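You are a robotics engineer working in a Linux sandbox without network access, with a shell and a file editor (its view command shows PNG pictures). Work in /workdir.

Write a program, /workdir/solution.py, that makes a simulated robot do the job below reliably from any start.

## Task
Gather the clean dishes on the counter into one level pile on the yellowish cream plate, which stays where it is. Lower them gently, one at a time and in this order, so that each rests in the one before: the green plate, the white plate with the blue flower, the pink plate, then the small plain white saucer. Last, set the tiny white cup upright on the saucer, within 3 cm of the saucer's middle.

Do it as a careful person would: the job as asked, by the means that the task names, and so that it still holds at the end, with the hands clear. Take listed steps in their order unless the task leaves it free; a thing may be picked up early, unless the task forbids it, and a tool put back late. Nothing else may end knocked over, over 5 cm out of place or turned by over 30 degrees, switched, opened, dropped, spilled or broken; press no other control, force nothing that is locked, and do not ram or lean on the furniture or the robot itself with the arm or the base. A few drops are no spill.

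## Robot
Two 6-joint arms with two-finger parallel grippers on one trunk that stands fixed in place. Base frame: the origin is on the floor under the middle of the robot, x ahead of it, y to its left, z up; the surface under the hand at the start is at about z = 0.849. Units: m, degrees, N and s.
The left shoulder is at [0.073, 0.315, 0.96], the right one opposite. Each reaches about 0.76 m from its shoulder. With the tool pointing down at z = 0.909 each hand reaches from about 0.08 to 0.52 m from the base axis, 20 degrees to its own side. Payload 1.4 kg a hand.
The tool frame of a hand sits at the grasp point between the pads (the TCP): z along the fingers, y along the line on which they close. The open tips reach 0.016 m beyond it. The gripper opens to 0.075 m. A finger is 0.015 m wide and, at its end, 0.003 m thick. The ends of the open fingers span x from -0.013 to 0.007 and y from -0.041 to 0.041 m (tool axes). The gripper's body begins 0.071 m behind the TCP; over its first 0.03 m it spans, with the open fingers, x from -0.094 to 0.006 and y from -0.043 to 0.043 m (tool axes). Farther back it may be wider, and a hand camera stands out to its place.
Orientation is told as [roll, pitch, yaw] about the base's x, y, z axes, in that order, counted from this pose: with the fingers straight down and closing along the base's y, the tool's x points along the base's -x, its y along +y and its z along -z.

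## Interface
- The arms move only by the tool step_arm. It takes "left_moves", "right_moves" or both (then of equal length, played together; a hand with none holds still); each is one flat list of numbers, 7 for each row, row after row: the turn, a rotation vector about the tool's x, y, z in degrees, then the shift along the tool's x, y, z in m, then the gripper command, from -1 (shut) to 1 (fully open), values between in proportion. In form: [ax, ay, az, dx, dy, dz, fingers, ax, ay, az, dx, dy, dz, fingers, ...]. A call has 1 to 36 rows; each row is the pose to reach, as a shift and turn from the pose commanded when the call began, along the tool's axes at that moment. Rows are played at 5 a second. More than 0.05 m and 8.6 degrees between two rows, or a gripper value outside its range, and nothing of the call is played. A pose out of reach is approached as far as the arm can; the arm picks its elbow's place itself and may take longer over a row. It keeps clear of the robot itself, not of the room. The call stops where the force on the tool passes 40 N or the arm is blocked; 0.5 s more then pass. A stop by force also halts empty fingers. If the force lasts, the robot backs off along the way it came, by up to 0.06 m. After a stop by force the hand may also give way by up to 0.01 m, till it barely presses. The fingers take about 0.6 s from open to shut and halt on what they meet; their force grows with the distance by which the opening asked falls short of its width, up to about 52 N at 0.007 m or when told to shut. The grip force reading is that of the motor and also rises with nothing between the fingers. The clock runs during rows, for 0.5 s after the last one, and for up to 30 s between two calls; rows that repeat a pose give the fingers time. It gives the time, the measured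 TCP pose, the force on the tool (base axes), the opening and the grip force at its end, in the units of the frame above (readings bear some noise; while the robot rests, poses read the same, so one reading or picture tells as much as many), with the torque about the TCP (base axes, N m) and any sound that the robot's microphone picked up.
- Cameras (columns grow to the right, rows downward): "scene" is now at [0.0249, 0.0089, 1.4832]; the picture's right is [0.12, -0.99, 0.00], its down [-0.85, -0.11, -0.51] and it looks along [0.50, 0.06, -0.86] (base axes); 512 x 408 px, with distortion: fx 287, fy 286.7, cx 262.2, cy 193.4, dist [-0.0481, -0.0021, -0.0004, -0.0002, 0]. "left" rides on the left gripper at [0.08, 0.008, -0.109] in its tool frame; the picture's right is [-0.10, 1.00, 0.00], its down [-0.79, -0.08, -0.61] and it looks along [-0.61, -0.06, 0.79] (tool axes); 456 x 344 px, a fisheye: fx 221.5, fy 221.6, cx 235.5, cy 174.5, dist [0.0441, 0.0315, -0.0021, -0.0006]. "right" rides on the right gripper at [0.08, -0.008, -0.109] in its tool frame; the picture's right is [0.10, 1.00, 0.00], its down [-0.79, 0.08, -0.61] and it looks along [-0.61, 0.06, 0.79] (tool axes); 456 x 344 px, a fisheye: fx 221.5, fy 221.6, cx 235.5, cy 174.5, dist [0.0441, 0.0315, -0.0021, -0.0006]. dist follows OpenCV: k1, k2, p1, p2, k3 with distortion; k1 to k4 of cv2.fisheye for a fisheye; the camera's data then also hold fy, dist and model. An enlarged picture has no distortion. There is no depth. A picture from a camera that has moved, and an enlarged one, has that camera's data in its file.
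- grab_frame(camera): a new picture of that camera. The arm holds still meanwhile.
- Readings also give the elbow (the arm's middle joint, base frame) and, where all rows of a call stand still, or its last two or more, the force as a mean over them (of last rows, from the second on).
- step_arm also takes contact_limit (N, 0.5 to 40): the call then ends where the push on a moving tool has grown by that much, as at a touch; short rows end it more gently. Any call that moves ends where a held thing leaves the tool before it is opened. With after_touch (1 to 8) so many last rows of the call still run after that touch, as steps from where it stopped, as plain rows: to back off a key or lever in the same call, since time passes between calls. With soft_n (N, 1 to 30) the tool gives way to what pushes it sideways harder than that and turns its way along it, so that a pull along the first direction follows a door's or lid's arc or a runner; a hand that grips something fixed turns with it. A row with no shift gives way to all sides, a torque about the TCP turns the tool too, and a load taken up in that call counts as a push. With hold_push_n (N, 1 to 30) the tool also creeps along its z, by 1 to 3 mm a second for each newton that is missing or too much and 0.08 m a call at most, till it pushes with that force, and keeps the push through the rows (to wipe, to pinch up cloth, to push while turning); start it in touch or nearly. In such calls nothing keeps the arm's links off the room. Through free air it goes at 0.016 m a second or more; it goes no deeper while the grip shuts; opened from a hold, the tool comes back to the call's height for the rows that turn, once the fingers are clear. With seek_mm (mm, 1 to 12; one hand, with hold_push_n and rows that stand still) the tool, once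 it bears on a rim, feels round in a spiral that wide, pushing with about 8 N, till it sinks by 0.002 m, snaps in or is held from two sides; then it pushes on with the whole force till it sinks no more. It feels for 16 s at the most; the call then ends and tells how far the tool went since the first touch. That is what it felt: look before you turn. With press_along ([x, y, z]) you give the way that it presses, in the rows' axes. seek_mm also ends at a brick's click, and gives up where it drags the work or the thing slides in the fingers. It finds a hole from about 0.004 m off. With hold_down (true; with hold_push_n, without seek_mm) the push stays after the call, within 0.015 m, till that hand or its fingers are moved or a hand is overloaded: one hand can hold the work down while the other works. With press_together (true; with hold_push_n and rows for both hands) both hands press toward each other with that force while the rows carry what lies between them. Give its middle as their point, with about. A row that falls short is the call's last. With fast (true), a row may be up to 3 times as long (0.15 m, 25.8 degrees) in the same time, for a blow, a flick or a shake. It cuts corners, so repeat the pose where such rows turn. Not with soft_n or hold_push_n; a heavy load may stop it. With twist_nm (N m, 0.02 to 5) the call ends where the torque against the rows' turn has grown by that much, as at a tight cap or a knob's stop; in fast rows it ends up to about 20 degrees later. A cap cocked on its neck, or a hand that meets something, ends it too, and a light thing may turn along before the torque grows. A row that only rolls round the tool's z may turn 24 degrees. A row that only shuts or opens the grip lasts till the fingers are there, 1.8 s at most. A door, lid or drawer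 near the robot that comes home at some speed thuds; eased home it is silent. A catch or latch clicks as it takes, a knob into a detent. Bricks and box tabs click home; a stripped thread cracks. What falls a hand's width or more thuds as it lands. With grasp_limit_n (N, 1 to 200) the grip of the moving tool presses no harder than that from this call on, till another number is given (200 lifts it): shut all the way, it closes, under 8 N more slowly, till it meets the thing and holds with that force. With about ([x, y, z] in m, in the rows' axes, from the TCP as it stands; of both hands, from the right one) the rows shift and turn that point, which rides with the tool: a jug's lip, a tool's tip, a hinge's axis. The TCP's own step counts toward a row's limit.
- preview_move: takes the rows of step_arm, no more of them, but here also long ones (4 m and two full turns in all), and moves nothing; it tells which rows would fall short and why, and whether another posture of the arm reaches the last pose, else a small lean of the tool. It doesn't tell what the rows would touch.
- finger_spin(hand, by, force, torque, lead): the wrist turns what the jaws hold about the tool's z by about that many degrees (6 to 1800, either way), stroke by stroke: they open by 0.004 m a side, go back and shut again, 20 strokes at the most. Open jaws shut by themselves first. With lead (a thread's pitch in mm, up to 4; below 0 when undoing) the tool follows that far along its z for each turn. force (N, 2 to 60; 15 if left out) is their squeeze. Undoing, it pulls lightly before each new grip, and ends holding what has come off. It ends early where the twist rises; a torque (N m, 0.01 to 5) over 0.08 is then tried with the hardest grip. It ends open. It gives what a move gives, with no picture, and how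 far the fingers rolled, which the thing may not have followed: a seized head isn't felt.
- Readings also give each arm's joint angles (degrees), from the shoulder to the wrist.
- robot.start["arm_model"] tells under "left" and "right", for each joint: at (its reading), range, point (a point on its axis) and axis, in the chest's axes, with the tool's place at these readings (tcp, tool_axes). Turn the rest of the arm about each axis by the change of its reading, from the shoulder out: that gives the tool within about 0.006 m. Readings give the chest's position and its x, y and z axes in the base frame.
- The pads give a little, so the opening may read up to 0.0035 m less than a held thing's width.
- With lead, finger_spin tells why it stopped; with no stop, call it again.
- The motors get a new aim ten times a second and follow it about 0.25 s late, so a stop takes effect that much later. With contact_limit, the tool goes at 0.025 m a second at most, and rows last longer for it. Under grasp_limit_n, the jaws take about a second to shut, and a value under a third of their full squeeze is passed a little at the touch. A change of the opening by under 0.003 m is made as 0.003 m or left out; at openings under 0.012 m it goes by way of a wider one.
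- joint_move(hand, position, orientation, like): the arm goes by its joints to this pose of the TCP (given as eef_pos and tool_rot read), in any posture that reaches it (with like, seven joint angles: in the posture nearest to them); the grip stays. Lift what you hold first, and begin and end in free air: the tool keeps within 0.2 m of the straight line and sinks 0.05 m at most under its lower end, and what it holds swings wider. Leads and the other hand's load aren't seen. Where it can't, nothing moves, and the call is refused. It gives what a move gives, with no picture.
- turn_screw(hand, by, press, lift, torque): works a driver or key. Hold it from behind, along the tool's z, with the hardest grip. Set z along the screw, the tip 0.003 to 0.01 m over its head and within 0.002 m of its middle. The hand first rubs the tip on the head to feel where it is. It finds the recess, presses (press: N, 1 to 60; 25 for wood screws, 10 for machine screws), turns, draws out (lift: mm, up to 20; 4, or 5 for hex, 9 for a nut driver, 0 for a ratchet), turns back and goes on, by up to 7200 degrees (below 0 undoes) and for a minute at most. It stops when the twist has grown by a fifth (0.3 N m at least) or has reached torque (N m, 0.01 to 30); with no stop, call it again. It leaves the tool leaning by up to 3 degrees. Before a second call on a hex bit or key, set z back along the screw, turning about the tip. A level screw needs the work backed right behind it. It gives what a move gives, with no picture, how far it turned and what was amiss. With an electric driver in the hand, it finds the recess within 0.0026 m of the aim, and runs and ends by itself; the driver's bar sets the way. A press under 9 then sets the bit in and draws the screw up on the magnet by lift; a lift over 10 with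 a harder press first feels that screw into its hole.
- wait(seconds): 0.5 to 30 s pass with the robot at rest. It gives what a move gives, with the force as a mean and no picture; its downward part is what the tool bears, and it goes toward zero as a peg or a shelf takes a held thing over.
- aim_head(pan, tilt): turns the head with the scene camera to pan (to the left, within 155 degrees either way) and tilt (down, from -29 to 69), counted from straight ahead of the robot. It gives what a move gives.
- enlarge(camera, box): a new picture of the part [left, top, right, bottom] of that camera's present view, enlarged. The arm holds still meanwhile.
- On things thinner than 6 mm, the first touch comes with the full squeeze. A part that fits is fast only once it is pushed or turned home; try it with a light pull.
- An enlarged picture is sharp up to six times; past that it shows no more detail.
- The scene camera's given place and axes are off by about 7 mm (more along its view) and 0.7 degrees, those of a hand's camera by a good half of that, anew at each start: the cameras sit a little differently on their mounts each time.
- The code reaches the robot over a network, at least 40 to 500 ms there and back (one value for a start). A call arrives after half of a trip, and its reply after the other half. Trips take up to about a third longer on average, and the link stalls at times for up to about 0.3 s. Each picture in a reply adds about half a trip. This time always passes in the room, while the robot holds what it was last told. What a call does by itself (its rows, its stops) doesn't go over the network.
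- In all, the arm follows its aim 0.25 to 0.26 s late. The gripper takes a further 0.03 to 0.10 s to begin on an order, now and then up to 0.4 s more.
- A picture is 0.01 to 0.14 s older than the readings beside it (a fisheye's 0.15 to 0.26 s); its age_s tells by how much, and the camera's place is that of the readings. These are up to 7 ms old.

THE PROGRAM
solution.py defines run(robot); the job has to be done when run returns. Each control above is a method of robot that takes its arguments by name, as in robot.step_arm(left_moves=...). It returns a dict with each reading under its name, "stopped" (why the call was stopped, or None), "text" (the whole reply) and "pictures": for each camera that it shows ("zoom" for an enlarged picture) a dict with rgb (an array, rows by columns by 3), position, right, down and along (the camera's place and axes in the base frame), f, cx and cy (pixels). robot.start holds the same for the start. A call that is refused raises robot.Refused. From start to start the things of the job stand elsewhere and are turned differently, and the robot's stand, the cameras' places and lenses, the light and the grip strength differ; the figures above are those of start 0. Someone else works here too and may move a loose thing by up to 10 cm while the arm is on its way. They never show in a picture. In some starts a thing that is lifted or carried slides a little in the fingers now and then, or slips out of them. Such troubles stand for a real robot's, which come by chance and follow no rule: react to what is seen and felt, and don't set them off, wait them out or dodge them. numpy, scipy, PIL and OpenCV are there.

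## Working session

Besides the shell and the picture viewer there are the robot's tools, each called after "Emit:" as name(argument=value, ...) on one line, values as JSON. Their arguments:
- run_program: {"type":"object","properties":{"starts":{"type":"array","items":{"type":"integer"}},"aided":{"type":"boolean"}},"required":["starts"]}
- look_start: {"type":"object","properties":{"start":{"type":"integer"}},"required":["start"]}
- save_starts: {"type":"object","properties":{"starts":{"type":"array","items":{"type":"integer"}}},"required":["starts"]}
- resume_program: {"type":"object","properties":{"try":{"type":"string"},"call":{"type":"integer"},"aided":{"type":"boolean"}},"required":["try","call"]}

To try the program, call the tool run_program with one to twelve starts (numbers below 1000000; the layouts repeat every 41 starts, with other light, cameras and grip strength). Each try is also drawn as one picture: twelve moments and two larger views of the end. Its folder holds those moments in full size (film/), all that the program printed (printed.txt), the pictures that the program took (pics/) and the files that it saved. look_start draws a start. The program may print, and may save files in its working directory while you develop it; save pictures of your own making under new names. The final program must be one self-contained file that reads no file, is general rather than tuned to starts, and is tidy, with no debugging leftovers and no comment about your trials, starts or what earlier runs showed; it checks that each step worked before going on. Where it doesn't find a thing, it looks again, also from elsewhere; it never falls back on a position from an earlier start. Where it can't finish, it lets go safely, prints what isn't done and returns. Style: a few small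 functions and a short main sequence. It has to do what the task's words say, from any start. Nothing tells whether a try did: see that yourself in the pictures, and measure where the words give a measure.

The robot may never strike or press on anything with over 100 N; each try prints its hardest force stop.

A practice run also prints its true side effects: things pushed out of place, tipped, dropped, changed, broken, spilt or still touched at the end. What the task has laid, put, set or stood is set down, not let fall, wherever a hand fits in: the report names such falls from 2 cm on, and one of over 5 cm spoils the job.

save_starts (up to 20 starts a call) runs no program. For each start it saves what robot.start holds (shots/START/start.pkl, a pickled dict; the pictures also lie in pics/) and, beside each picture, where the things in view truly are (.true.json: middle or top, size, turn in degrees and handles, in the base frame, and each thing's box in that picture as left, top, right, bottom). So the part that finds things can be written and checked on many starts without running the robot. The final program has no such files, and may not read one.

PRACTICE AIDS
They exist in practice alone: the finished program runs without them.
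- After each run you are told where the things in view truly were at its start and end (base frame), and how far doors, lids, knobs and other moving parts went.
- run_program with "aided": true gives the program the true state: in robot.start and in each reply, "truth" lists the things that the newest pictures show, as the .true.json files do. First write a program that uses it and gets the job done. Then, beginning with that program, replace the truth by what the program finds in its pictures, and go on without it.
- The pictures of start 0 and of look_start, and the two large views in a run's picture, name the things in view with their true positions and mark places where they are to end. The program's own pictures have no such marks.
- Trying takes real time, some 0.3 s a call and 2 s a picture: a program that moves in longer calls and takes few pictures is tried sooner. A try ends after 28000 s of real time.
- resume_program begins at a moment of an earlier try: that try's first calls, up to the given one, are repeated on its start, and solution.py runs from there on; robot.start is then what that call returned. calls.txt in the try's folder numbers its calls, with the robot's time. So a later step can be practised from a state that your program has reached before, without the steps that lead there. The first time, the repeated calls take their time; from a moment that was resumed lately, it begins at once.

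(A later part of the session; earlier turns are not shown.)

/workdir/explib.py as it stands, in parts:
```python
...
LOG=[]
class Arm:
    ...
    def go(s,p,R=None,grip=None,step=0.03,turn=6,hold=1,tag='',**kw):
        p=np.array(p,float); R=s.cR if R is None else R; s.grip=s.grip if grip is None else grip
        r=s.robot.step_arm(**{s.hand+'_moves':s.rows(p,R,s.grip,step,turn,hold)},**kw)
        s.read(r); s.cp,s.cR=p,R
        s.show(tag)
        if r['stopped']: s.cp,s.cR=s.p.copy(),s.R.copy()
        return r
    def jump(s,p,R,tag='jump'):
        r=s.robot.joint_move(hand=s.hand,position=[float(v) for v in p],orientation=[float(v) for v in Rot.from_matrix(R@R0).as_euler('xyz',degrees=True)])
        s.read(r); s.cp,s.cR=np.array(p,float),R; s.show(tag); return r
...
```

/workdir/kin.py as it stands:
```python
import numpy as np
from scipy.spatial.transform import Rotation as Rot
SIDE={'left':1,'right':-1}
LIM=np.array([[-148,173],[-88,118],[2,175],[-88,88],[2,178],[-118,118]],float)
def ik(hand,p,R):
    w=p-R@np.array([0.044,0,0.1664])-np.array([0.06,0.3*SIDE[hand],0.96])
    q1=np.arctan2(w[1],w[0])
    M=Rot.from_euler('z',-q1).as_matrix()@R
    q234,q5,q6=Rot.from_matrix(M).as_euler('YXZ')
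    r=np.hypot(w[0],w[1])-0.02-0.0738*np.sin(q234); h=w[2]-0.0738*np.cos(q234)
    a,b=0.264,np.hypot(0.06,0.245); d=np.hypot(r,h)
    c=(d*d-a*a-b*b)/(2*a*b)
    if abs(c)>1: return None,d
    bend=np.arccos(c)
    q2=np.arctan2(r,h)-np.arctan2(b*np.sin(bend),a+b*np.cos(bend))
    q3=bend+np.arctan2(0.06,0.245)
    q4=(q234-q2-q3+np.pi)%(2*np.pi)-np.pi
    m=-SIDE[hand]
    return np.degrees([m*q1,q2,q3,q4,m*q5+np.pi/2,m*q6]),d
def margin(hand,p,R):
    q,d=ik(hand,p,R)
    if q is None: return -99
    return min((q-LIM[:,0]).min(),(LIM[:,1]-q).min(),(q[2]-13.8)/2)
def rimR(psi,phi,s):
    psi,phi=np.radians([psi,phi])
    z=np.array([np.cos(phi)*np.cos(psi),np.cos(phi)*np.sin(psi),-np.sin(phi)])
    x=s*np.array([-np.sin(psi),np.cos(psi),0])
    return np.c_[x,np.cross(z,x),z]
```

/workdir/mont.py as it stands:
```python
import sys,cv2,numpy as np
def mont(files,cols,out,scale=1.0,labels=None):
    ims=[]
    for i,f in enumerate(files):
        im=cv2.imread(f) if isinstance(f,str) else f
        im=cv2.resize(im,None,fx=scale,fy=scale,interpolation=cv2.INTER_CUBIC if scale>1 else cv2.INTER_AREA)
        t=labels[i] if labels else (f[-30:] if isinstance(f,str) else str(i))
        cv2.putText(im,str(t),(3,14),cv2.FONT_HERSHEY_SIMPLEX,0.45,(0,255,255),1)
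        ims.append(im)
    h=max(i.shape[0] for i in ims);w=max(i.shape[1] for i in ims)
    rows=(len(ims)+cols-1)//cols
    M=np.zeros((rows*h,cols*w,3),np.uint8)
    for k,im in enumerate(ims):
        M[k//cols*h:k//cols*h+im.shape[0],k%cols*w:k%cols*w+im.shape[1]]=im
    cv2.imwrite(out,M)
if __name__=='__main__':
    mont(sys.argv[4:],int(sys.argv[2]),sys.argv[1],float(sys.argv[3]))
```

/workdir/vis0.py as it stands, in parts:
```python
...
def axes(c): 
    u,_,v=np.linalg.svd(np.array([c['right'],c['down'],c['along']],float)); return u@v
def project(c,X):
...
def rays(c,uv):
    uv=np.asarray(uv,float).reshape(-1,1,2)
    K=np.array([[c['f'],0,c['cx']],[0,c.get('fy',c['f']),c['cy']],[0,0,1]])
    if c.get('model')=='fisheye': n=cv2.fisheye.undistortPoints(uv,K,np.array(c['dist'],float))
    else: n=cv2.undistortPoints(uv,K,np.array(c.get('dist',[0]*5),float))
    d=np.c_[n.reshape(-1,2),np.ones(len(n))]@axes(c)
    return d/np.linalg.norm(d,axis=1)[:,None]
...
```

View /workdir/v/a.png

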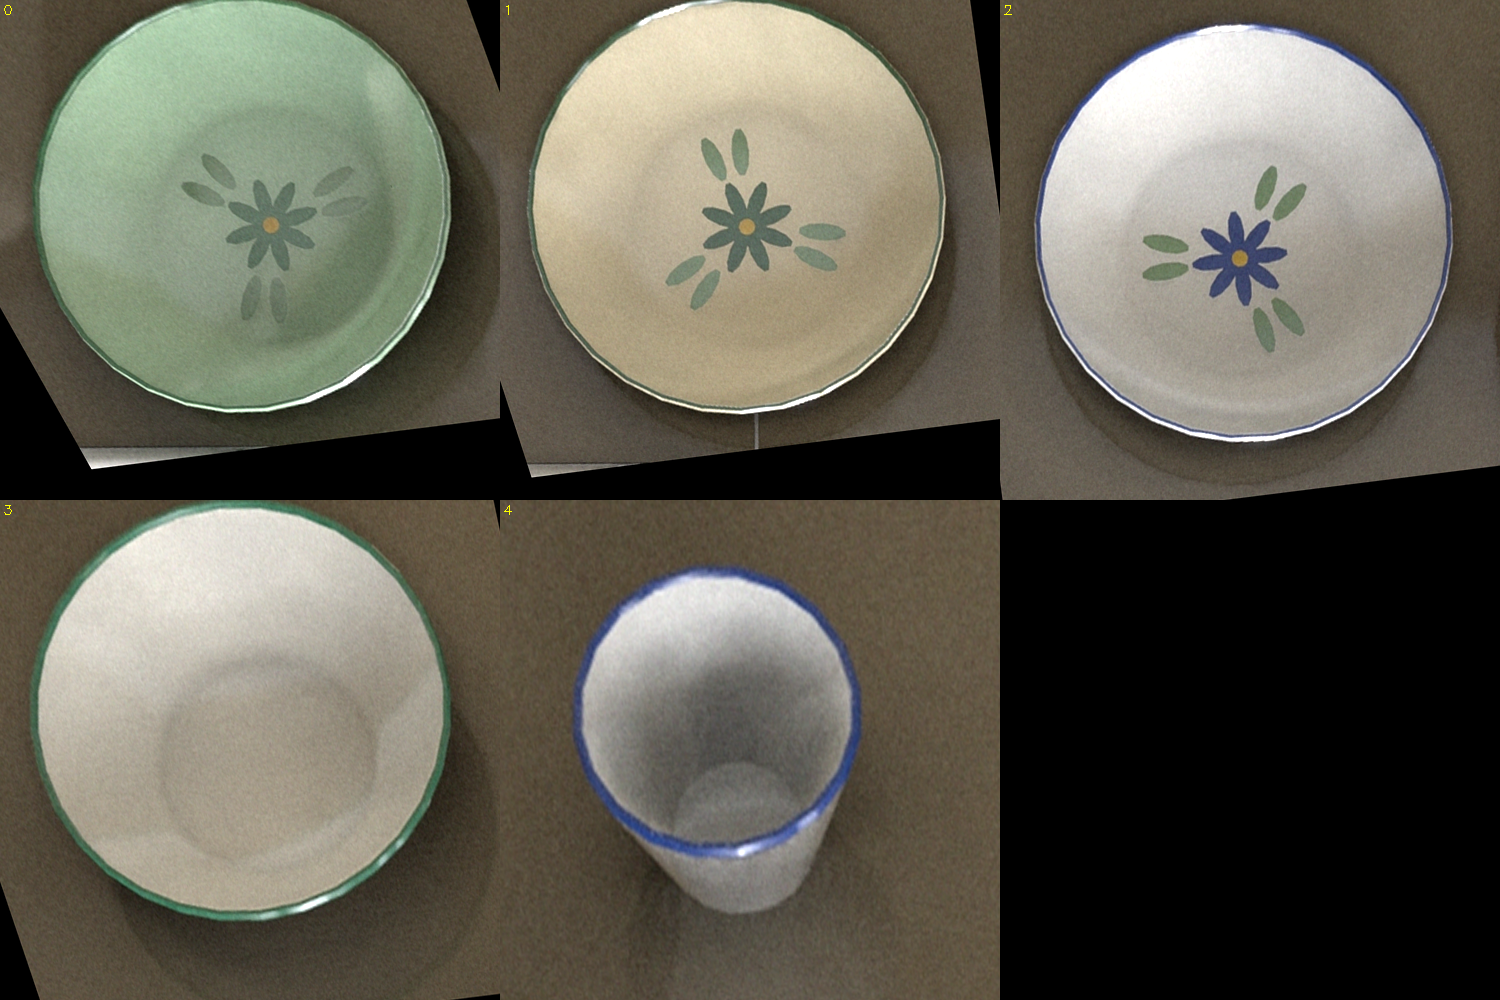

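```bash
cd /workdir
cat > fit0.py <<'E'
from vis0 import *
T=np.linspace(0,2*np.pi,90,endpoint=False)
def ring(x,r,T=T):
    n=np.array([x[3],x[4],1.]); n/=np.linalg.norm(n)
    a=np.cross([0,1,0],n); a/=np.linalg.norm(a); b=np.cross(n,a)
    return x[:3]+r*(np.cos(T)[:,None]*a+np.sin(T)[:,None]*b)
def geom(c,x,r):
    uv=project(c,ring(x,r)); t=np.roll(uv,-1,0)-np.roll(uv,1,0); n=np.c_[t[:,1],-t[:,0]]; n/=np.linalg.norm(n,axis=1)[:,None]
    n*=np.sign(((uv-uv.mean(0))*n).sum()); return uv,n
def samp(g,uv): return map_coordinates(g,[uv[...,1],uv[...,0]],order=1,mode='nearest')
def fit(c,x0,r,span=40):
    g=np.log(c['rgb'].astype(float).mean(2)+10)
    g2=gaussian_filter(g,1.5); g1=gaussian_filter(g,0.7)
    x0=np.array(x0,float); uv,n=geom(c,x0,r)
    sh=np.stack(np.meshgrid(*[np.arange(-span,span+1,2.)]*2),-1).reshape(-1,1,2)
    sc=np.clip(samp(g2,uv+sh-4*n)-samp(g2,uv+sh+4*n),-.2,.4).mean(1)
    s=sh[sc.argmax()]
    x=x0.copy(); pts=uv+s
    for it,w in enumerate((0,12,8,5,3,3)):
        if w:
            uv,n=geom(c,x,r); o=np.arange(-w,w+.1,.25)
            P=uv[:,None]+o[:,None]*n[:,None]
            d=samp(g1,P-.7*n[:,None])-samp(g1,P+.7*n[:,None]); k=d.argmax(1); pts=P[np.arange(len(P)),k]; wt=(d.max(1)>.05)*1.
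        else: wt=np.ones(len(uv))
        def res(y):
            u,m=geom(c,y,r); return np.r_[wt*((u-pts)*m).sum(1),(y[3:]-x0[3:])*3]
        o=least_squares(res,x,loss='cauchy',f_scale=max(.5,w/5),x_scale=[.01,.01,.01,.1,.1]); x=o.x
    return x,np.median(np.abs(o.fun))
def draw(c,xs,s=2):
    im=cv2.resize(np.ascontiguousarray(c['rgb'][...,::-1]),None,fx=s,fy=s,interpolation=cv2.INTER_CUBIC)
    for x,r,col in xs:
        for u in project(c,ring(x,r)): cv2.circle(im,tuple(np.round((u+.5)*s-.5).astype(int)),1,col,-1)
    return im
E
python3 - <<'E'
from fit0 import *
import pickle
from mont import mont
np.set_printoptions(precision=4,suppress=True,linewidth=160)
L=pickle.load(open('runs/003_start0/log.pkl','rb'))
ims=[]
for i,cen,r in ((7,(.499,-.057,.871),.0975),(9,(.499,-.057,.871),.0975),(11,(.499,-.057,.871),.0975),(14,(.68,.337,.873),.072),(16,(.675,.131,.872),.025),(15,(.68,.337,.873),.072)):
    c=list(L[i][1]['pictures'].values())[0]
    x0=np.r_[cen,0,0]; x,e=fit(c,x0,r); print(i,(x[:3]-cen)*1000,np.degrees(x[3:]),e)
    ims.append(draw(c,[(x0,r,(0,0,255)),(x,r,(0,255,0))],1.3))
mont(ims,3,'v/a.png')
for i,cen,r in zip(range(2,7),[(.425,.537,.871),(.432,.204,.871),(.499,-.057,.871),(.68,.337,.873),(.675,.131,.872)],[.0975]*3+[.072,.025]):
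    c=list(L[i][1]['pictures'].values())[0]
    x0=np.r_[cen,0,0]; x,e=fit(c,x0,r); print(i,(x[:3]-cen)*1000,np.degrees(x[3:]),e)
E
```

```text
7 [-1.7251  2.0465  6.4474] [-2.3742 -1.3176] 0.2473909136802817
9 [-2.1251  1.3219  6.2056] [-2.2086 -1.4804] 0.23824513512148499
11 [-3.5283 -0.0872  6.8011] [-1.8592 -1.5093] 0.2488401515526446
14 [ 9.534  -4.6107 -2.9591] [ 0.139  -0.5813] 0.22359497696640207
16 [15.5825 -8.955  -4.3038] [-0.1469 -0.3341] 0.20945142626068078
15 [ 9.244  -4.9192 -2.0404] [ 0.3836 -0.5304] 0.06445629025194072
2 [-15.7104 -13.9826  19.6329] [0.0933 0.129 ] 0.2595344444016362
3 [-12.8105  -5.0272  16.5303] [ 0.9082 -0.0243] 0.48685195704549444
4 [-12.859    0.6859  17.0224] [0.8621 0.1561] 0.3936706784567199
5 [-11.8049  -2.9821   9.6807] [-0.8982 -0.2097] 0.5097331236623028
6 [ 19.4768   4.6706 -15.2862] [0.7076 0.2151] 0.37227099211208786
```

View /workdir/v/a.png

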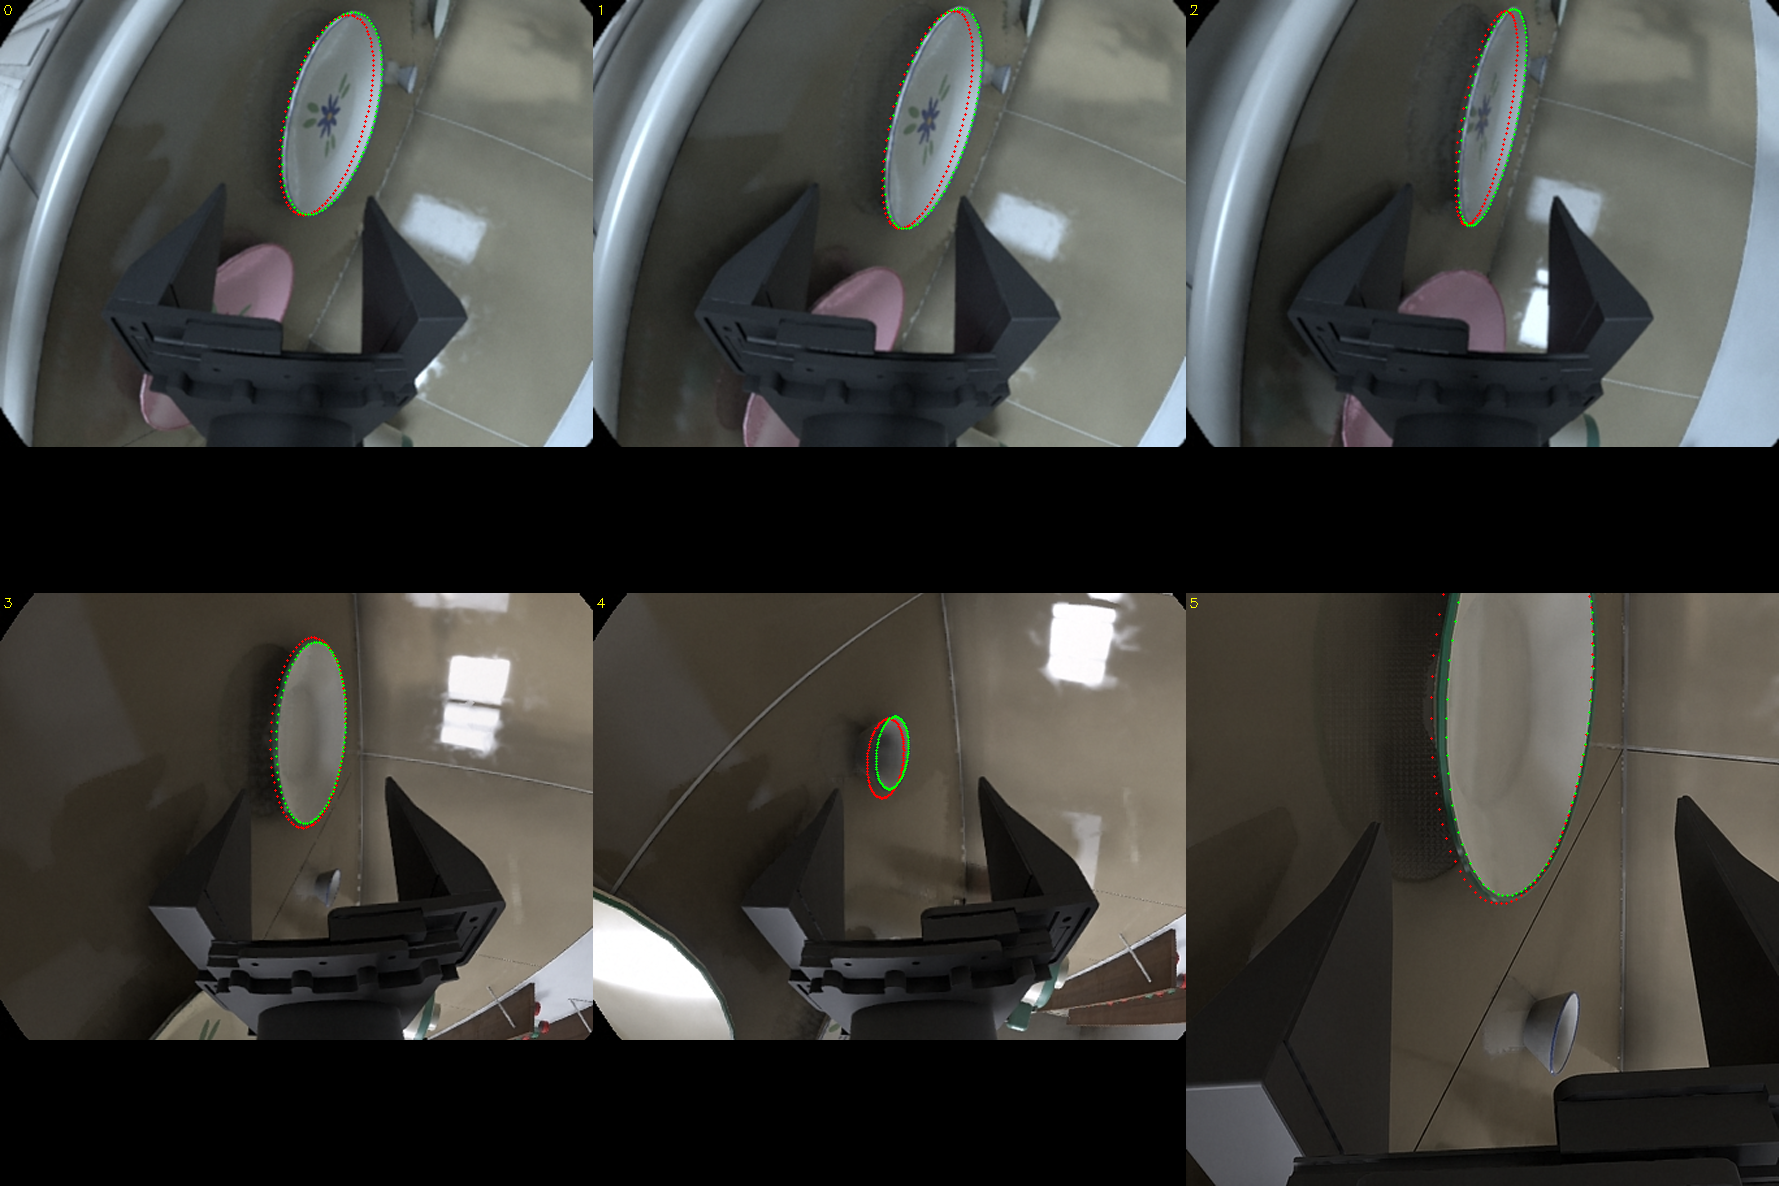

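```bash
cd /workdir; python3 - <<'E'
from fit0 import *
import pickle
from mont import mont
np.set_printoptions(precision=4,suppress=True,linewidth=160)
R0=np.diag([-1.,1,-1])
ims=[]
for s in (0,2,3,4,5,6,7,8,10,11,12,13):
    d=pickle.load(open(f'shots/{s}/start.pkl','rb'))
    for h in ('left','right'):
        c=d['pictures'][h]; p=np.array(d[h+'_eef_pos']); R=Rot.from_euler('xyz',d[h+'_tool_rot'],degrees=True).as_matrix()@R0
        if s<5: print(s,h,c['rgb'].shape,c['f'],c['cx'],c['cy'],c['model'],R.T@(c['position']-p),(axes(c)@R).round(3).ravel())
        uv=project(c,p+np.array([[.006,-.039,.016],[.006,.039,.016]])@R.T)
        m=uv.mean(0).astype(int); im=np.ascontiguousarray(c['rgb'][...,::-1]).copy()
        for u in uv: im[int(round(u[1])),int(round(u[0]))]=(0,0,255)
        ims.append((255*(im[m[1]-25:m[1]+60,m[0]-95:m[0]+95]/255)**.7).astype(np.uint8))
mont(ims,4,'v/a.png',2)
E
```

```text
0 left (344, 456, 3) 221.5 235.5 174.5 fisheye [ 0.0802  0.0071 -0.1083] [-0.098  0.995 -0.001 -0.787 -0.078 -0.612 -0.609 -0.059  0.791]
0 right (344, 456, 3) 221.5 235.5 174.5 fisheye [ 0.0799 -0.0072 -0.1092] [ 0.099  0.995 -0.    -0.787  0.078 -0.612 -0.609  0.061  0.791]
2 left (344, 456, 3) 221.5 235.5 174.5 fisheye [ 0.0804  0.0084 -0.108 ] [-0.096  0.995  0.001 -0.787 -0.076 -0.613 -0.61  -0.06   0.79 ]
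2 right (344, 456, 3) 221.5 235.5 174.5 fisheye [ 0.0797 -0.0086 -0.109 ] [ 0.1    0.995  0.    -0.787  0.079 -0.612 -0.609  0.061  0.791]
3 left (344, 456, 3) 221.5 235.5 174.5 fisheye [ 0.0799  0.0075 -0.108 ] [-0.099  0.995  0.001 -0.788 -0.077 -0.611 -0.608 -0.061  0.792]
3 right (344, 456, 3) 221.5 235.5 174.5 fisheye [ 0.0802 -0.0071 -0.109 ] [ 0.097  0.995 -0.    -0.787  0.076 -0.612 -0.609  0.059  0.791]
4 left (344, 456, 3) 221.5 235.5 174.5 fisheye [ 0.0806  0.0084 -0.108 ] [-0.097  0.995  0.001 -0.787 -0.076 -0.612 -0.609 -0.06   0.791]
4 right (344, 456, 3) 221.5 235.5 174.5 fisheye [ 0.0798 -0.0082 -0.1091] [ 0.097  0.995  0.    -0.787  0.077 -0.612 -0.609  0.059  0.791]
```

View /workdir/v/a.png

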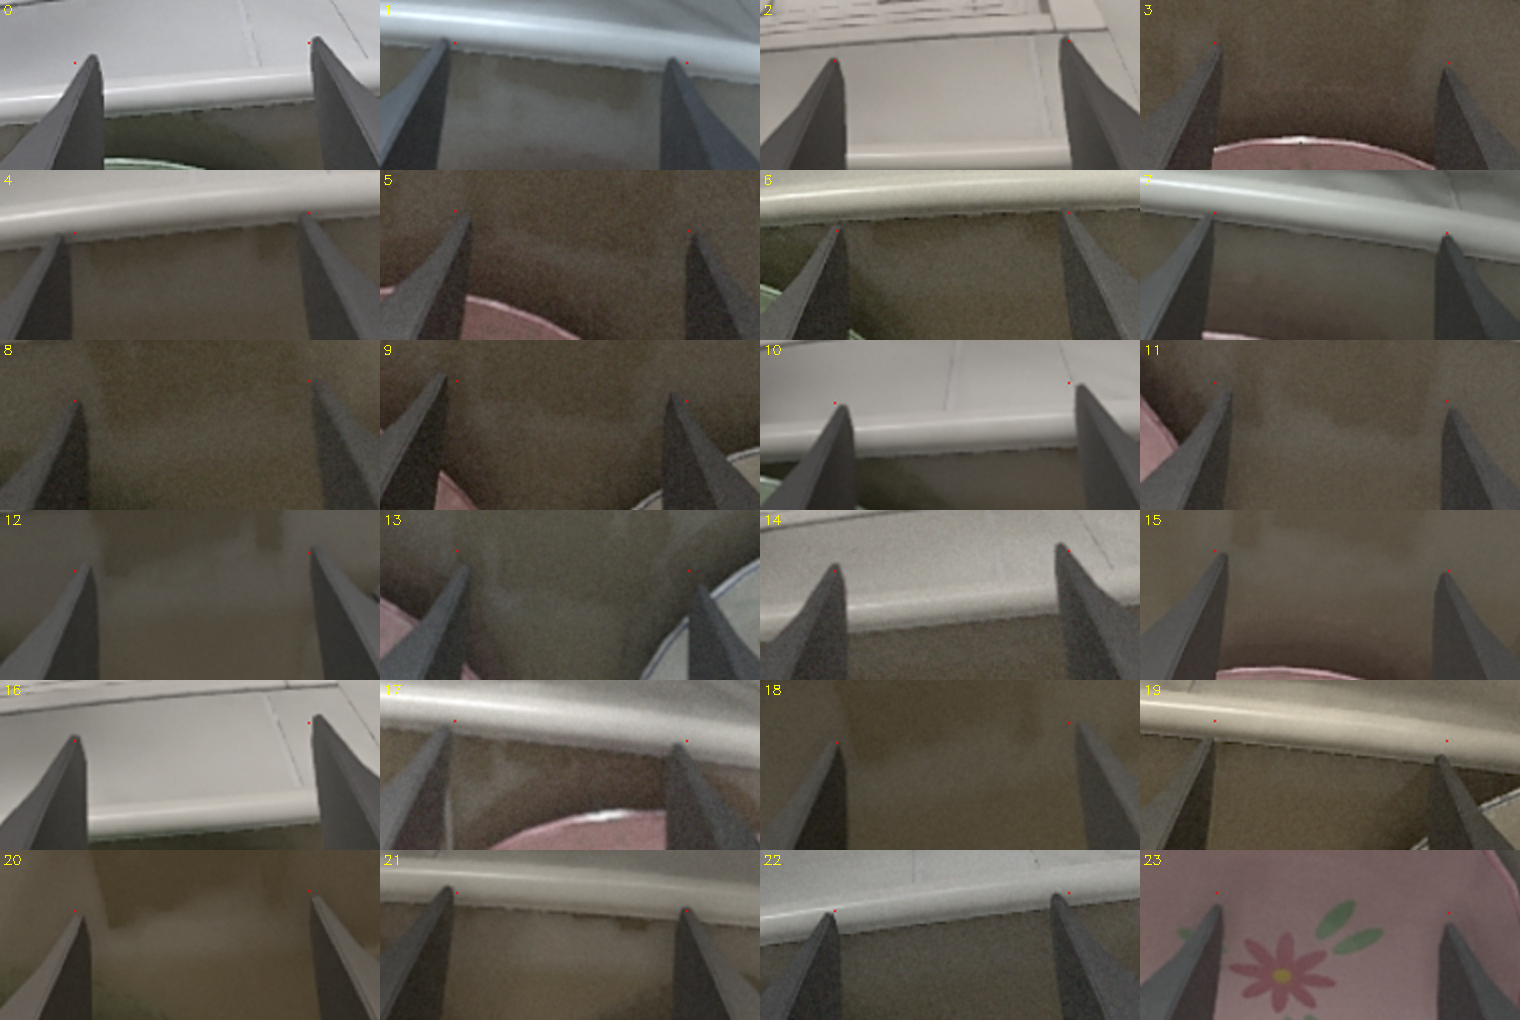

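```bash
cd /workdir; cat > fing0.py <<'E'
from fit0 import *
import pickle
np.set_printoptions(precision=4,suppress=True,linewidth=160)
def nominal(c,h):
    s=1 if h=='left' else -1
    al=np.array([-.609,-.060*s,.791]); ri=np.array([-.098*s,.995,0]); 
    return dict(c,position=np.array([.080,.008*s,-.1087]),right=ri,down=np.cross(al,ri),along=al)
if __name__=='__main__':
  for st in (2,10):
    d=pickle.load(open(f'shots/{st}/start.pkl','rb')); c=nominal(d['pictures']['left'],'left')
    g=c['rgb'].astype(float).mean(2)
    for sgn in (-1,1):
        u0=project(c,np.array([.006,sgn*.039,.016])).astype(int)
        for v in range(u0[1]-4,u0[1]+40,3):
            row=g[v,u0[0]-40:u0[0]+40]; k=np.where(row<110)[0]
            if len(k)==0: continue
            a,b=k[0]-.5+u0[0]-40,k[-1]+.5+u0[0]-40
            inn,out=(b,a) if sgn<0 else (a,b)
            di,do=rays(c,[[inn,v],[out,v]])
            print(st,sgn,v,c['position']+di*(sgn*.0375-c['position'][1])/di[1],c['position']+do*(.006-c['position'][0])/do[0])
E
python3 fing0.py
```

```text
2 -1 149 [ 0.0231 -0.0375 -0.0068] [ 0.006  -0.0752  0.0288]
2 -1 152 [ 0.0085 -0.0375  0.0133] [ 0.006  -0.0733  0.0242]
2 -1 155 [ 0.0047 -0.0375  0.0155] [ 0.006  -0.0716  0.0197]
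2 -1 158 [ 0.0033 -0.0375  0.0139] [ 0.006  -0.0699  0.0155]
2 -1 161 [ 0.0007 -0.0375  0.0141] [ 0.006  -0.0683  0.0114]
2 -1 164 [-0.002  -0.0375  0.0144] [ 0.006  -0.045   0.0042]
2 -1 167 [-0.0048 -0.0375  0.0147] [ 0.006  -0.0455  0.001 ]
2 -1 170 [-0.0061 -0.0375  0.013 ] [ 0.006  -0.0459 -0.0021]
2 -1 173 [-0.0075 -0.0375  0.0113] [ 0.006  -0.0464 -0.0051]
2 -1 176 [-0.0088 -0.0375  0.0096] [ 0.006  -0.0469 -0.008 ]
2 -1 179 [-0.0101 -0.0375  0.0079] [ 0.006  -0.0474 -0.0108]
2 -1 182 [-0.0114 -0.0375  0.0062] [ 0.006  -0.0485 -0.0135]
2 -1 185 [-0.0126 -0.0375  0.0045] [ 0.006  -0.0496 -0.0161]
2 -1 188 [-0.0139 -0.0375  0.0028] [ 0.006  -0.0507 -0.0186]
2 -1 191 [-0.0151 -0.0375  0.0012] [ 0.006  -0.0511 -0.0211]
2 1 139 [-0.0687  0.0375  0.1584] [0.006  0.054  0.0201]
2 1 142 [-0.4384  0.0375  0.8048] [0.006  0.0394 0.0177]
2 1 145 [-0.0019  0.0375  0.0276] [0.006  0.0398 0.0137]
2 1 148 [-0.0042  0.0375  0.0272] [0.006  0.0403 0.0099]
2 1 151 [-0.0065  0.0375  0.0268] [0.006  0.0413 0.0061]
2 1 154 [-0.0089  0.0375  0.0264] [0.006  0.0417 0.0026]
2 1 157 [-0.0112  0.0375  0.0259] [ 0.006   0.0421 -0.0008]
2 1 160 [-0.0113  0.0375  0.0221] [ 0.006   0.0425 -0.004 ]
2 1 163 [-0.0136  0.0375  0.0216] [ 0.006   0.0435 -0.0072]
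2 1 166 [-0.0159  0.0375  0.021 ] [ 0.006   0.0438 -0.0102]
2 1 169 [-0.0158  0.0375  0.0173] [ 0.006   0.0453 -0.0133]
2 1 172 [-0.0181  0.0375  0.0167] [ 0.006   0.0462 -0.0161]
2 1 175 [-0.0179  0.0375  0.013 ] [ 0.006   0.0476 -0.019 ]
2 1 178 [-0.0202  0.0375  0.0123] [ 0.006   0.0485 -0.0217]
2 1 181 [-0.0224  0.0375  0.0117] [ 0.006   0.0499 -0.0243]
10 -1 149 [-0.0018 -0.0375  0.034 ] [ 0.006  -0.0752  0.0288]
10 -1 152 [ 0.0036 -0.0375  0.0211] [ 0.006  -0.0733  0.0242]
10 -1 155 [ 0.0022 -0.0375  0.0194] [ 0.006  -0.0716  0.0197]
10 -1 158 [-0.0006 -0.0375  0.0197] [ 0.006  -0.0699  0.0155]
10 -1 161 [-0.0034 -0.0375  0.0201] [ 0.006  -0.0683  0.0114]
10 -1 164 [-0.0048 -0.0375  0.0184] [ 0.006  -0.0667  0.0076]
10 -1 167 [-0.0062 -0.0375  0.0166] [ 0.006  -0.0653  0.0039]
10 -1 170 [-0.0076 -0.0375  0.0149] [ 0.006  -0.0639  0.0004]
10 -1 173 [-0.0089 -0.0375  0.0132] [ 0.006  -0.0464 -0.0051]
10 -1 176 [-0.0103 -0.0375  0.0115] [ 0.006  -0.0469 -0.008 ]
10 -1 179 [-0.0116 -0.0375  0.0097] [ 0.006  -0.048  -0.0108]
10 -1 182 [-0.0129 -0.0375  0.008 ] [ 0.006  -0.0485 -0.0135]
10 -1 185 [-0.0142 -0.0375  0.0063] [ 0.006  -0.0496 -0.0161]
10 -1 188 [-0.0154 -0.0375  0.0046] [ 0.006  -0.0507 -0.0186]
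10 -1 191 [-0.0167 -0.0375  0.0029] [ 0.006  -0.0518 -0.0211]
10 1 142 [0.0133 0.0375 0.0052] [0.006  0.0454 0.017 ]
10 1 145 [0.0114 0.0375 0.0047] [0.006  0.0464 0.0129]
10 1 148 [0.0096 0.0375 0.0043] [0.006  0.0467 0.0091]
10 1 151 [0.0077 0.0375 0.0039] [0.006  0.0579 0.0042]
10 1 154 [0.0043 0.0375 0.0058] [0.006  0.0479 0.0019]
10 1 157 [0.004  0.0375 0.0029] [ 0.006   0.0482 -0.0015]
10 1 160 [0.0021 0.0375 0.0024] [ 0.006   0.0491 -0.0048]
10 1 163 [0.0002 0.0375 0.0018] [ 0.006   0.0494 -0.0079]
10 1 166 [ 0.      0.0375 -0.0011] [ 0.006   0.0508 -0.0111]
10 1 169 [-0.0019  0.0375 -0.0016] [ 0.006   0.0516 -0.014 ]
10 1 172 [-0.002   0.0375 -0.0045] [ 0.006  0.053 -0.017]
10 1 175 [-0.0038  0.0375 -0.0051] [ 0.006   0.0532 -0.0197]
10 1 178 [-0.0057  0.0375 -0.0057] [ 0.006   0.0523 -0.0222]
10 1 181 [-0.0057  0.0375 -0.0085] [ 0.006   0.0515 -0.0245]
```

```bash
cd /workdir; cat > fing1.py <<'E'
from fing0 import *
from mont import mont
V=np.array([[.006,.051,-.023],[.006,.0437,-.003],[.006,.040,.016],[.003,.0375,.016],[-.004,.0375,.015],[-.017,.0375,.002]])
CNT=[6,6,2,3,7]
def outline(V):
    P=[];Tn=[]
    for s in (1,-1):
        W=V*[1,s,1]
        for a,b,n in zip(W,W[1:],CNT):
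            t=(np.arange(n)+.5)/n; P.append(a+t[:,None]*(b-a)); Tn.append(np.tile((b-a)*s,(n,1)))
    return np.concatenate(P),np.concatenate(Tn)
def normals(c,P,Tn):
    t=project(c,P+Tn*.01)-project(c,P); n=np.c_[t[:,1],-t[:,0]]; return n/np.linalg.norm(n,axis=1)[:,None]
def csamp(G,uv): return np.stack([samp(g,uv) for g in G],-1)
def score(c,G,P,n,D):
    uv=project(c,P-D[:,None]); return np.sqrt(np.linalg.norm(csamp(G,uv+n)-csamp(G,uv-n),axis=-1).clip(0,.6)).mean(1)
def grid(h,st): 
    a=np.arange(-h,h+st/2,st); return np.stack(np.meshgrid(a,a,a),-1).reshape(-1,3)
data=[]
for st in range(41):
    try: d=pickle.load(open(f'shots/{st}/start.pkl','rb'))
    except: continue
    for h in ('left','right'):
        c=nominal(d['pictures'][h],h); data.append((st,h,c,[gaussian_filter(np.log(c['rgb'][...,k]+10.),.8) for k in range(3)]))
Ds=[None]*len(data)
for it in range(3):
    P,Tn=outline(V); obs=[]
    for i,(st,h,c,G) in enumerate(data):
        n=normals(c,P,Tn)
        if Ds[i] is None: D=grid(.009,.001); Ds[i]=D[score(c,G,P,n,D).argmax()]
        D=Ds[i]+grid(.002,.0004); sc=score(c,G,P,n,D); Ds[i]=D[sc.argmax()]
        uv=project(c,P-Ds[i]); o=np.arange(-3,3.1,.1); Q=uv[:,None]+o[:,None]*n[:,None]
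        e=np.linalg.norm(csamp(G,Q+.7*n[:,None])-csamp(G,Q-.7*n[:,None]),axis=-1); obs.append((Q[np.arange(len(Q)),e.argmax(1)],n,e.max(1).clip(0,.4)/.4))
    Ds=np.array(Ds); print('mean',Ds.mean(0)*1000,'sd',Ds.std(0)*1000, 'L',Ds[0::2].mean(0)*1000,'R',Ds[1::2].mean(0)*1000)
    Ds=Ds-Ds.mean(0)*[1,0,1]
    def res(v):
        W=v.reshape(-1,3); P,_=outline(W)
        return np.r_[np.concatenate([w*((project(d[2],P-D)-q)*n).sum(1) for d,D,(q,n,w) in zip(data,Ds,obs)]),(W-V).ravel()*1500,(W[3:,1]-.0375)*1e5]
    V=least_squares(res,V.ravel(),loss='soft_l1',x_scale=.001).x.reshape(-1,3); print(V); Ds=list(Ds)
P,Tn=outline(V); ims=[]
for (st,h,c,G),D in list(zip(data,Ds))[:24]:
    im=cv2.resize((255*(c['rgb'][125:210,140:330,::-1]/255)**.7).astype(np.uint8),None,fx=2,fy=2,interpolation=cv2.INTER_CUBIC)
    for u in project(c,P-D): im[int(round((u[1]-125+.5)*2-.5)),int(round((u[0]-140+.5)*2-.5))]=(0,255,0)
    ims.append(im)
mont(ims,4,'v/a.png',1,[str((D*1000).round(1)) for D in Ds])
E
time python3 fing1.py
```

```text
mean [ 0.827   0.7297 -0.8   ] sd [3.6635 2.7118 4.1838] L [ 1.1405  0.5459 -1.1514] R [ 0.5135  0.9135 -0.4486]
[[ 0.0055  0.0502 -0.0231]
 [ 0.0051  0.0451 -0.0061]
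 [ 0.0059  0.0396  0.0172]
 [ 0.0037  0.0375  0.0151]
 [-0.0046  0.0375  0.0152]
 [-0.0169  0.0375  0.0019]]
mean [ 0.2703  0.7243 -0.5135] sd [3.7901 2.7184 4.0541] L [ 0.5405  0.5135 -0.6216] R [-0.      0.9351 -0.4054]
[[ 0.0056  0.0501 -0.0229]
 [ 0.0049  0.0457 -0.0092]
 [ 0.0057  0.0397  0.0177]
 [ 0.0047  0.0375  0.0149]
 [-0.0047  0.0375  0.0153]
 [-0.0168  0.0375  0.0019]]
mean [ 0.0919  0.6973 -0.1405] sd [3.7877 2.6964 4.0541] L [ 0.3459  0.4811 -0.1189] R [-0.1622  0.9135 -0.1622]
[[ 0.0059  0.0499 -0.023 ]
 [ 0.0054  0.0455 -0.0105]
 [ 0.0056  0.0399  0.0176]
 [ 0.0053  0.0375  0.015 ]
 [-0.0047  0.0375  0.0153]
 [-0.0168  0.0375  0.0019]]Traceback (most recent call last):
  File "/workdir/fing1.py", line 43, in <module>
    for u in project(c,P-D): im[int(round((u[1]-125+.5)*2-.5)),int(round((u[0]-140+.5)*2-.5))]=(0,255,0)
                             ~~^^^^^^^^^^^^^^^^^^^^^^^^^^^^^^^^^^^^^^^^^^^^^^^^^^^^^^^^^^^^^^^
IndexError: index 382 is out of bounds for axis 1 with size 380

real	0m12.312s
user	0m12.450s
sys	0m0.953s
```

View /workdir/v/a.png

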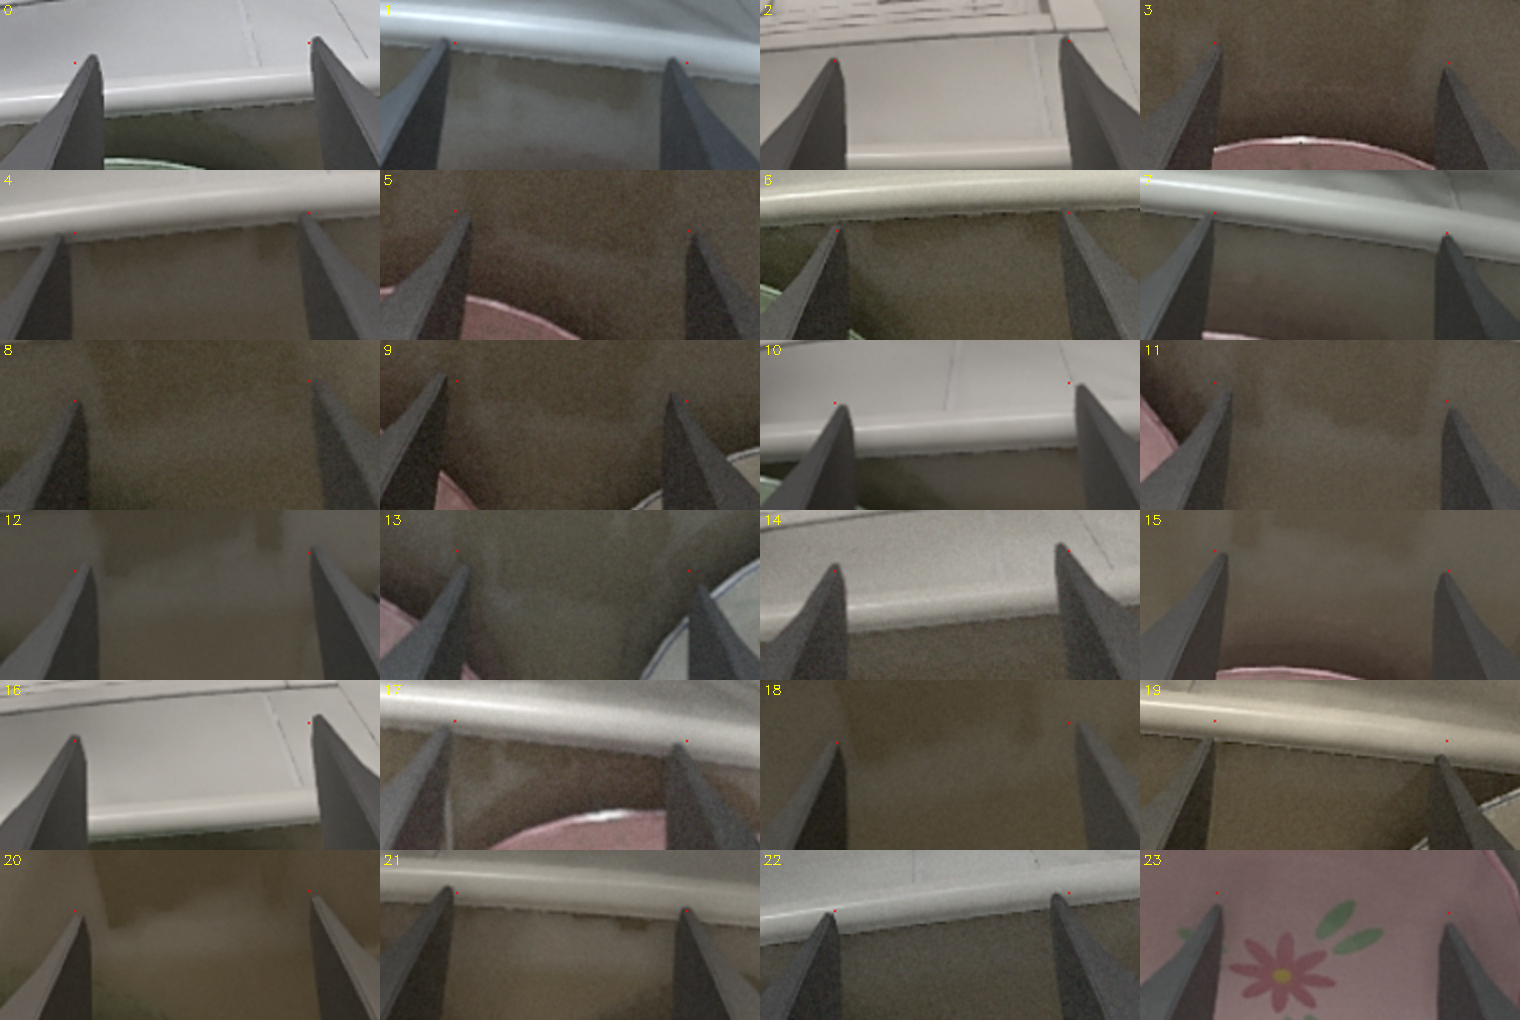

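```bash
cd /workdir
cat > exp2lib.py <<'E'
V=np.array([[.006,.050,-.023],[.0055,.0455,-.0105],[.0055,.040,.016],[.005,.0375,.015],[-.0047,.0375,.0153],[-.017,.0375,.002]])
def calib(c,p,R):
    P=[];Tn=[]
    for s in (1,-1):
        W=V*[1,s,1]
        for a,b,n in zip(W,W[1:],[4,8,1,3,7]):
            t=(np.arange(n)+.5)/n; P.append(a+t[:,None]*(b-a)); Tn.append(np.tile((b-a)*s,(n,1)))
    P,Tn=np.concatenate(P),np.concatenate(Tn)
    pr=lambda X: project(c,p+X@R.T)
    t=pr(P+Tn*.01)-pr(P); n=np.c_[t[:,1],-t[:,0]]; n/=np.linalg.norm(n,axis=1)[:,None]
    G=[gaussian_filter(np.log(c['rgb'][...,k]+10.),.8) for k in range(3)]
    cs=lambda uv: np.stack([samp(g,uv) for g in G],-1)
    D0=np.zeros(3)
    for h,st in ((.010,.001),(.0015,.0003)):
        a=np.arange(-h,h+st/2,st); D=D0+np.stack(np.meshgrid(a,a,a),-1).reshape(-1,3)
        uv=pr(P-D[:,None]); sc=np.sqrt(np.linalg.norm(cs(uv+n)-cs(uv-n),axis=-1).clip(0,1)).mean(1); D0=D[sc.argmax()]
    return D0,sc.max()
def upto(n):
    n=np.array(n,float); n/=np.linalg.norm(n); a=np.cross([0,0,1],n); return Rot.from_rotvec(a).as_matrix()
def unit(psi): return np.array([np.cos(np.radians(psi)),np.sin(np.radians(psi)),0])
UP=np.array([0,0,1.])
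def servo(A,p,R,tol=.002,n=3,tag='',**kw):
    for i in range(n):
        if i and np.linalg.norm(p-A.p)<tol: break
        A.go(A.cp+p-A.p,R@A.R.T@A.cR,tag=tag+str(i),**kw)
def G(w): return w/.0375-1
def snap(A,tag):
    r=A.robot.grab_frame(camera=A.hand); c=dict(r['pictures'][A.hand]); c['position']=c['position']+A.R@A.off
    LOG.append((tag,dict(pic=c,p=A.p,R=A.R,truth=r.get('truth'),reading={k:v for k,v in A.r.items() if k not in('pictures','truth')})))
    return c,r.get('truth')
def tell(T,near):
    for t in sorted([t for t in T if 'size' in t],key=lambda t:np.hypot(*(np.array(t['centre'][:2])-near[:2])))[:3]:
        if np.hypot(*(np.array(t['centre'][:2])-near[:2]))<.08: print('      TRUTH',t['name'],t['centre'],'tilt',t['tilt'],'yaw',t['yaw'],t['foot_top_z'])
def zoom(robot,cam,X,half,tag):
    u=project(cam,X); r=robot.enlarge(camera='scene',box=[int(u[0]-half),int(u[1]-half*.8),int(u[0]+half),int(u[1]+half*.8)])
    LOG.append((tag,dict(pic=r['pictures']['zoom'],truth=r.get('truth')))); tell(r['truth'],X); return r['pictures']['zoom']
_go=Arm.show
def _show(s,tag):
    _go(s,tag); MOT.append((s.hand,tag,s.cp.copy(),s.cR.copy(),s.p.copy(),s.R.copy(),s.r[s.hand+'_joint angles'],s.r['stopped']))
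Arm.show=_show; MOT=[]
def park(A):
    s=SIDE[A.hand]
    A.go(A.cp+[0,0,.08],tag='up')
    A.jump(np.array([.40,.42*s,1.12]),rimR(15*s,5,-s))
    c=A.robot.grab_frame(camera=A.hand)['pictures'][A.hand]
    A.off,sc=calib(c,A.p,A.R); print('calib',A.off*1000,sc); LOG.append(('calib',dict(pic=c,p=A.p,R=A.R)))
def dump():
    pickle.dump(dict(log=LOG,mot=MOT),open('log.pkl','wb'))
E
cat > e2.py <<'E'
def run(robot):
  try:
    L,R=Arm(robot,'left'),Arm(robot,'right')
    park(L);park(R)
    r=robot.grab_frame(camera='scene'); cam=r['pictures']['scene']; LOG.append(('scene',dict(pic=cam,truth=r['truth'])))
    C=[np.array(t['centre'])+[0,0,.0105] for t in r['truth'][:6]]
    zoom(robot,cam,C[1],60,'pile')
    for A,k,psi,psi2,s,level in ((L,0,5,-50,-1,0),(R,2,10,40,-1,1)):
        phi=27; c=C[k]; u=unit(psi); M=rimR(psi,phi,s); rad=.099
        p=c-(rad+.05)*u+.04*UP
        A.jump(p+.06*UP,M); A.go(p,M,grip=G(.03),tag='look')
        x=np.r_[c,0,0]
        for back,up in ((.025,.008),(-.012,.005)):
            pic,T=snap(A,'look'); x,e=fit(pic,x,rad); print('   fit',(x[:3]-c)*1000,np.degrees(x[3:]),e)
            Q=upto([x[3],x[4],1]); servo(A,x[:3]+Q@(-(rad+back)*u+up*UP),Q@M,tag='approach',step=.01)
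        pic,T=snap(A,'before'); tell(T,c)
        A.go(A.cp,grip=-1,hold=3,tag='shut')
        pic,T=snap(A,'shut'); tell(T,c)
        servo(A,A.p+.05*UP,A.R,n=1,tag='lift',step=.01)
        pic,T=snap(A,'held'); tell(T,c)
        x,e=fit(pic,np.r_[A.p+(rad-.012)*u+0*UP,0,0],rad); print('   held',x,e)
        hc,hn=A.R.T@(x[:3]-A.p),A.R.T@upto([x[3],x[4],1])[:,2]; print('   in hand',hc,hn,np.degrees(np.arctan2(-hn[2],abs(hn[1]))))
        u=unit(psi2); M=rimR(psi2,phi,s)
        tgt=C[1]+(.005*(level+1)+.008)*UP
        servo(A,tgt+.03*UP-M@hc,M,tag='carry')
        pic,T=snap(A,'hover'); zoom(robot,cam,C[1]+.02*UP,60,'hover')
        servo(A,tgt-M@hc,M,tag='down',step=.005)
        pic,T=snap(A,'down'); zoom(robot,cam,C[1]+.02*UP,60,'down')
        A.go(A.cp,grip=G(.012),hold=3,tag='open')
        pic,T=snap(A,'open'); tell(T,C[1])
        for i in range(3):
            A.go(A.cp-.012*u+.001*UP,step=.004,tag='out')
            pic,T=snap(A,'out'); tell(T,C[1])
        A.go(A.cp-.02*u+.06*UP,tag='away')
        pic,T=snap(A,'away'); tell(T,C[1])
        A.jump(np.array([.40,.42*SIDE[A.hand],1.12]),rimR(15*SIDE[A.hand],5,-SIDE[A.hand]))
        zoom(robot,cam,C[1],60,'pile')
  finally: dump()
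E
cat kin.py vis0.py <(grep -v '^from vis0' fit0.py) explib.py exp2lib.py e2.py > solution.py
python3 -c "
from kin import *
for h in SIDE:
    s=SIDE[h]; print(ik(h,np.array([.40,.42*s,1.12]),rimR(15*s,5,-s)))
"
```

```text
(array([-35.36722834, -30.74241246, 144.90478149, -18.83079076,
        69.71369233,  88.14677303]), np.float64(0.21375909055098824))
(array([-35.36722834, -30.74241246, 144.90478149, -18.83079076,
        69.71369233,  88.14677303]), np.float64(0.21375909055098824))
```

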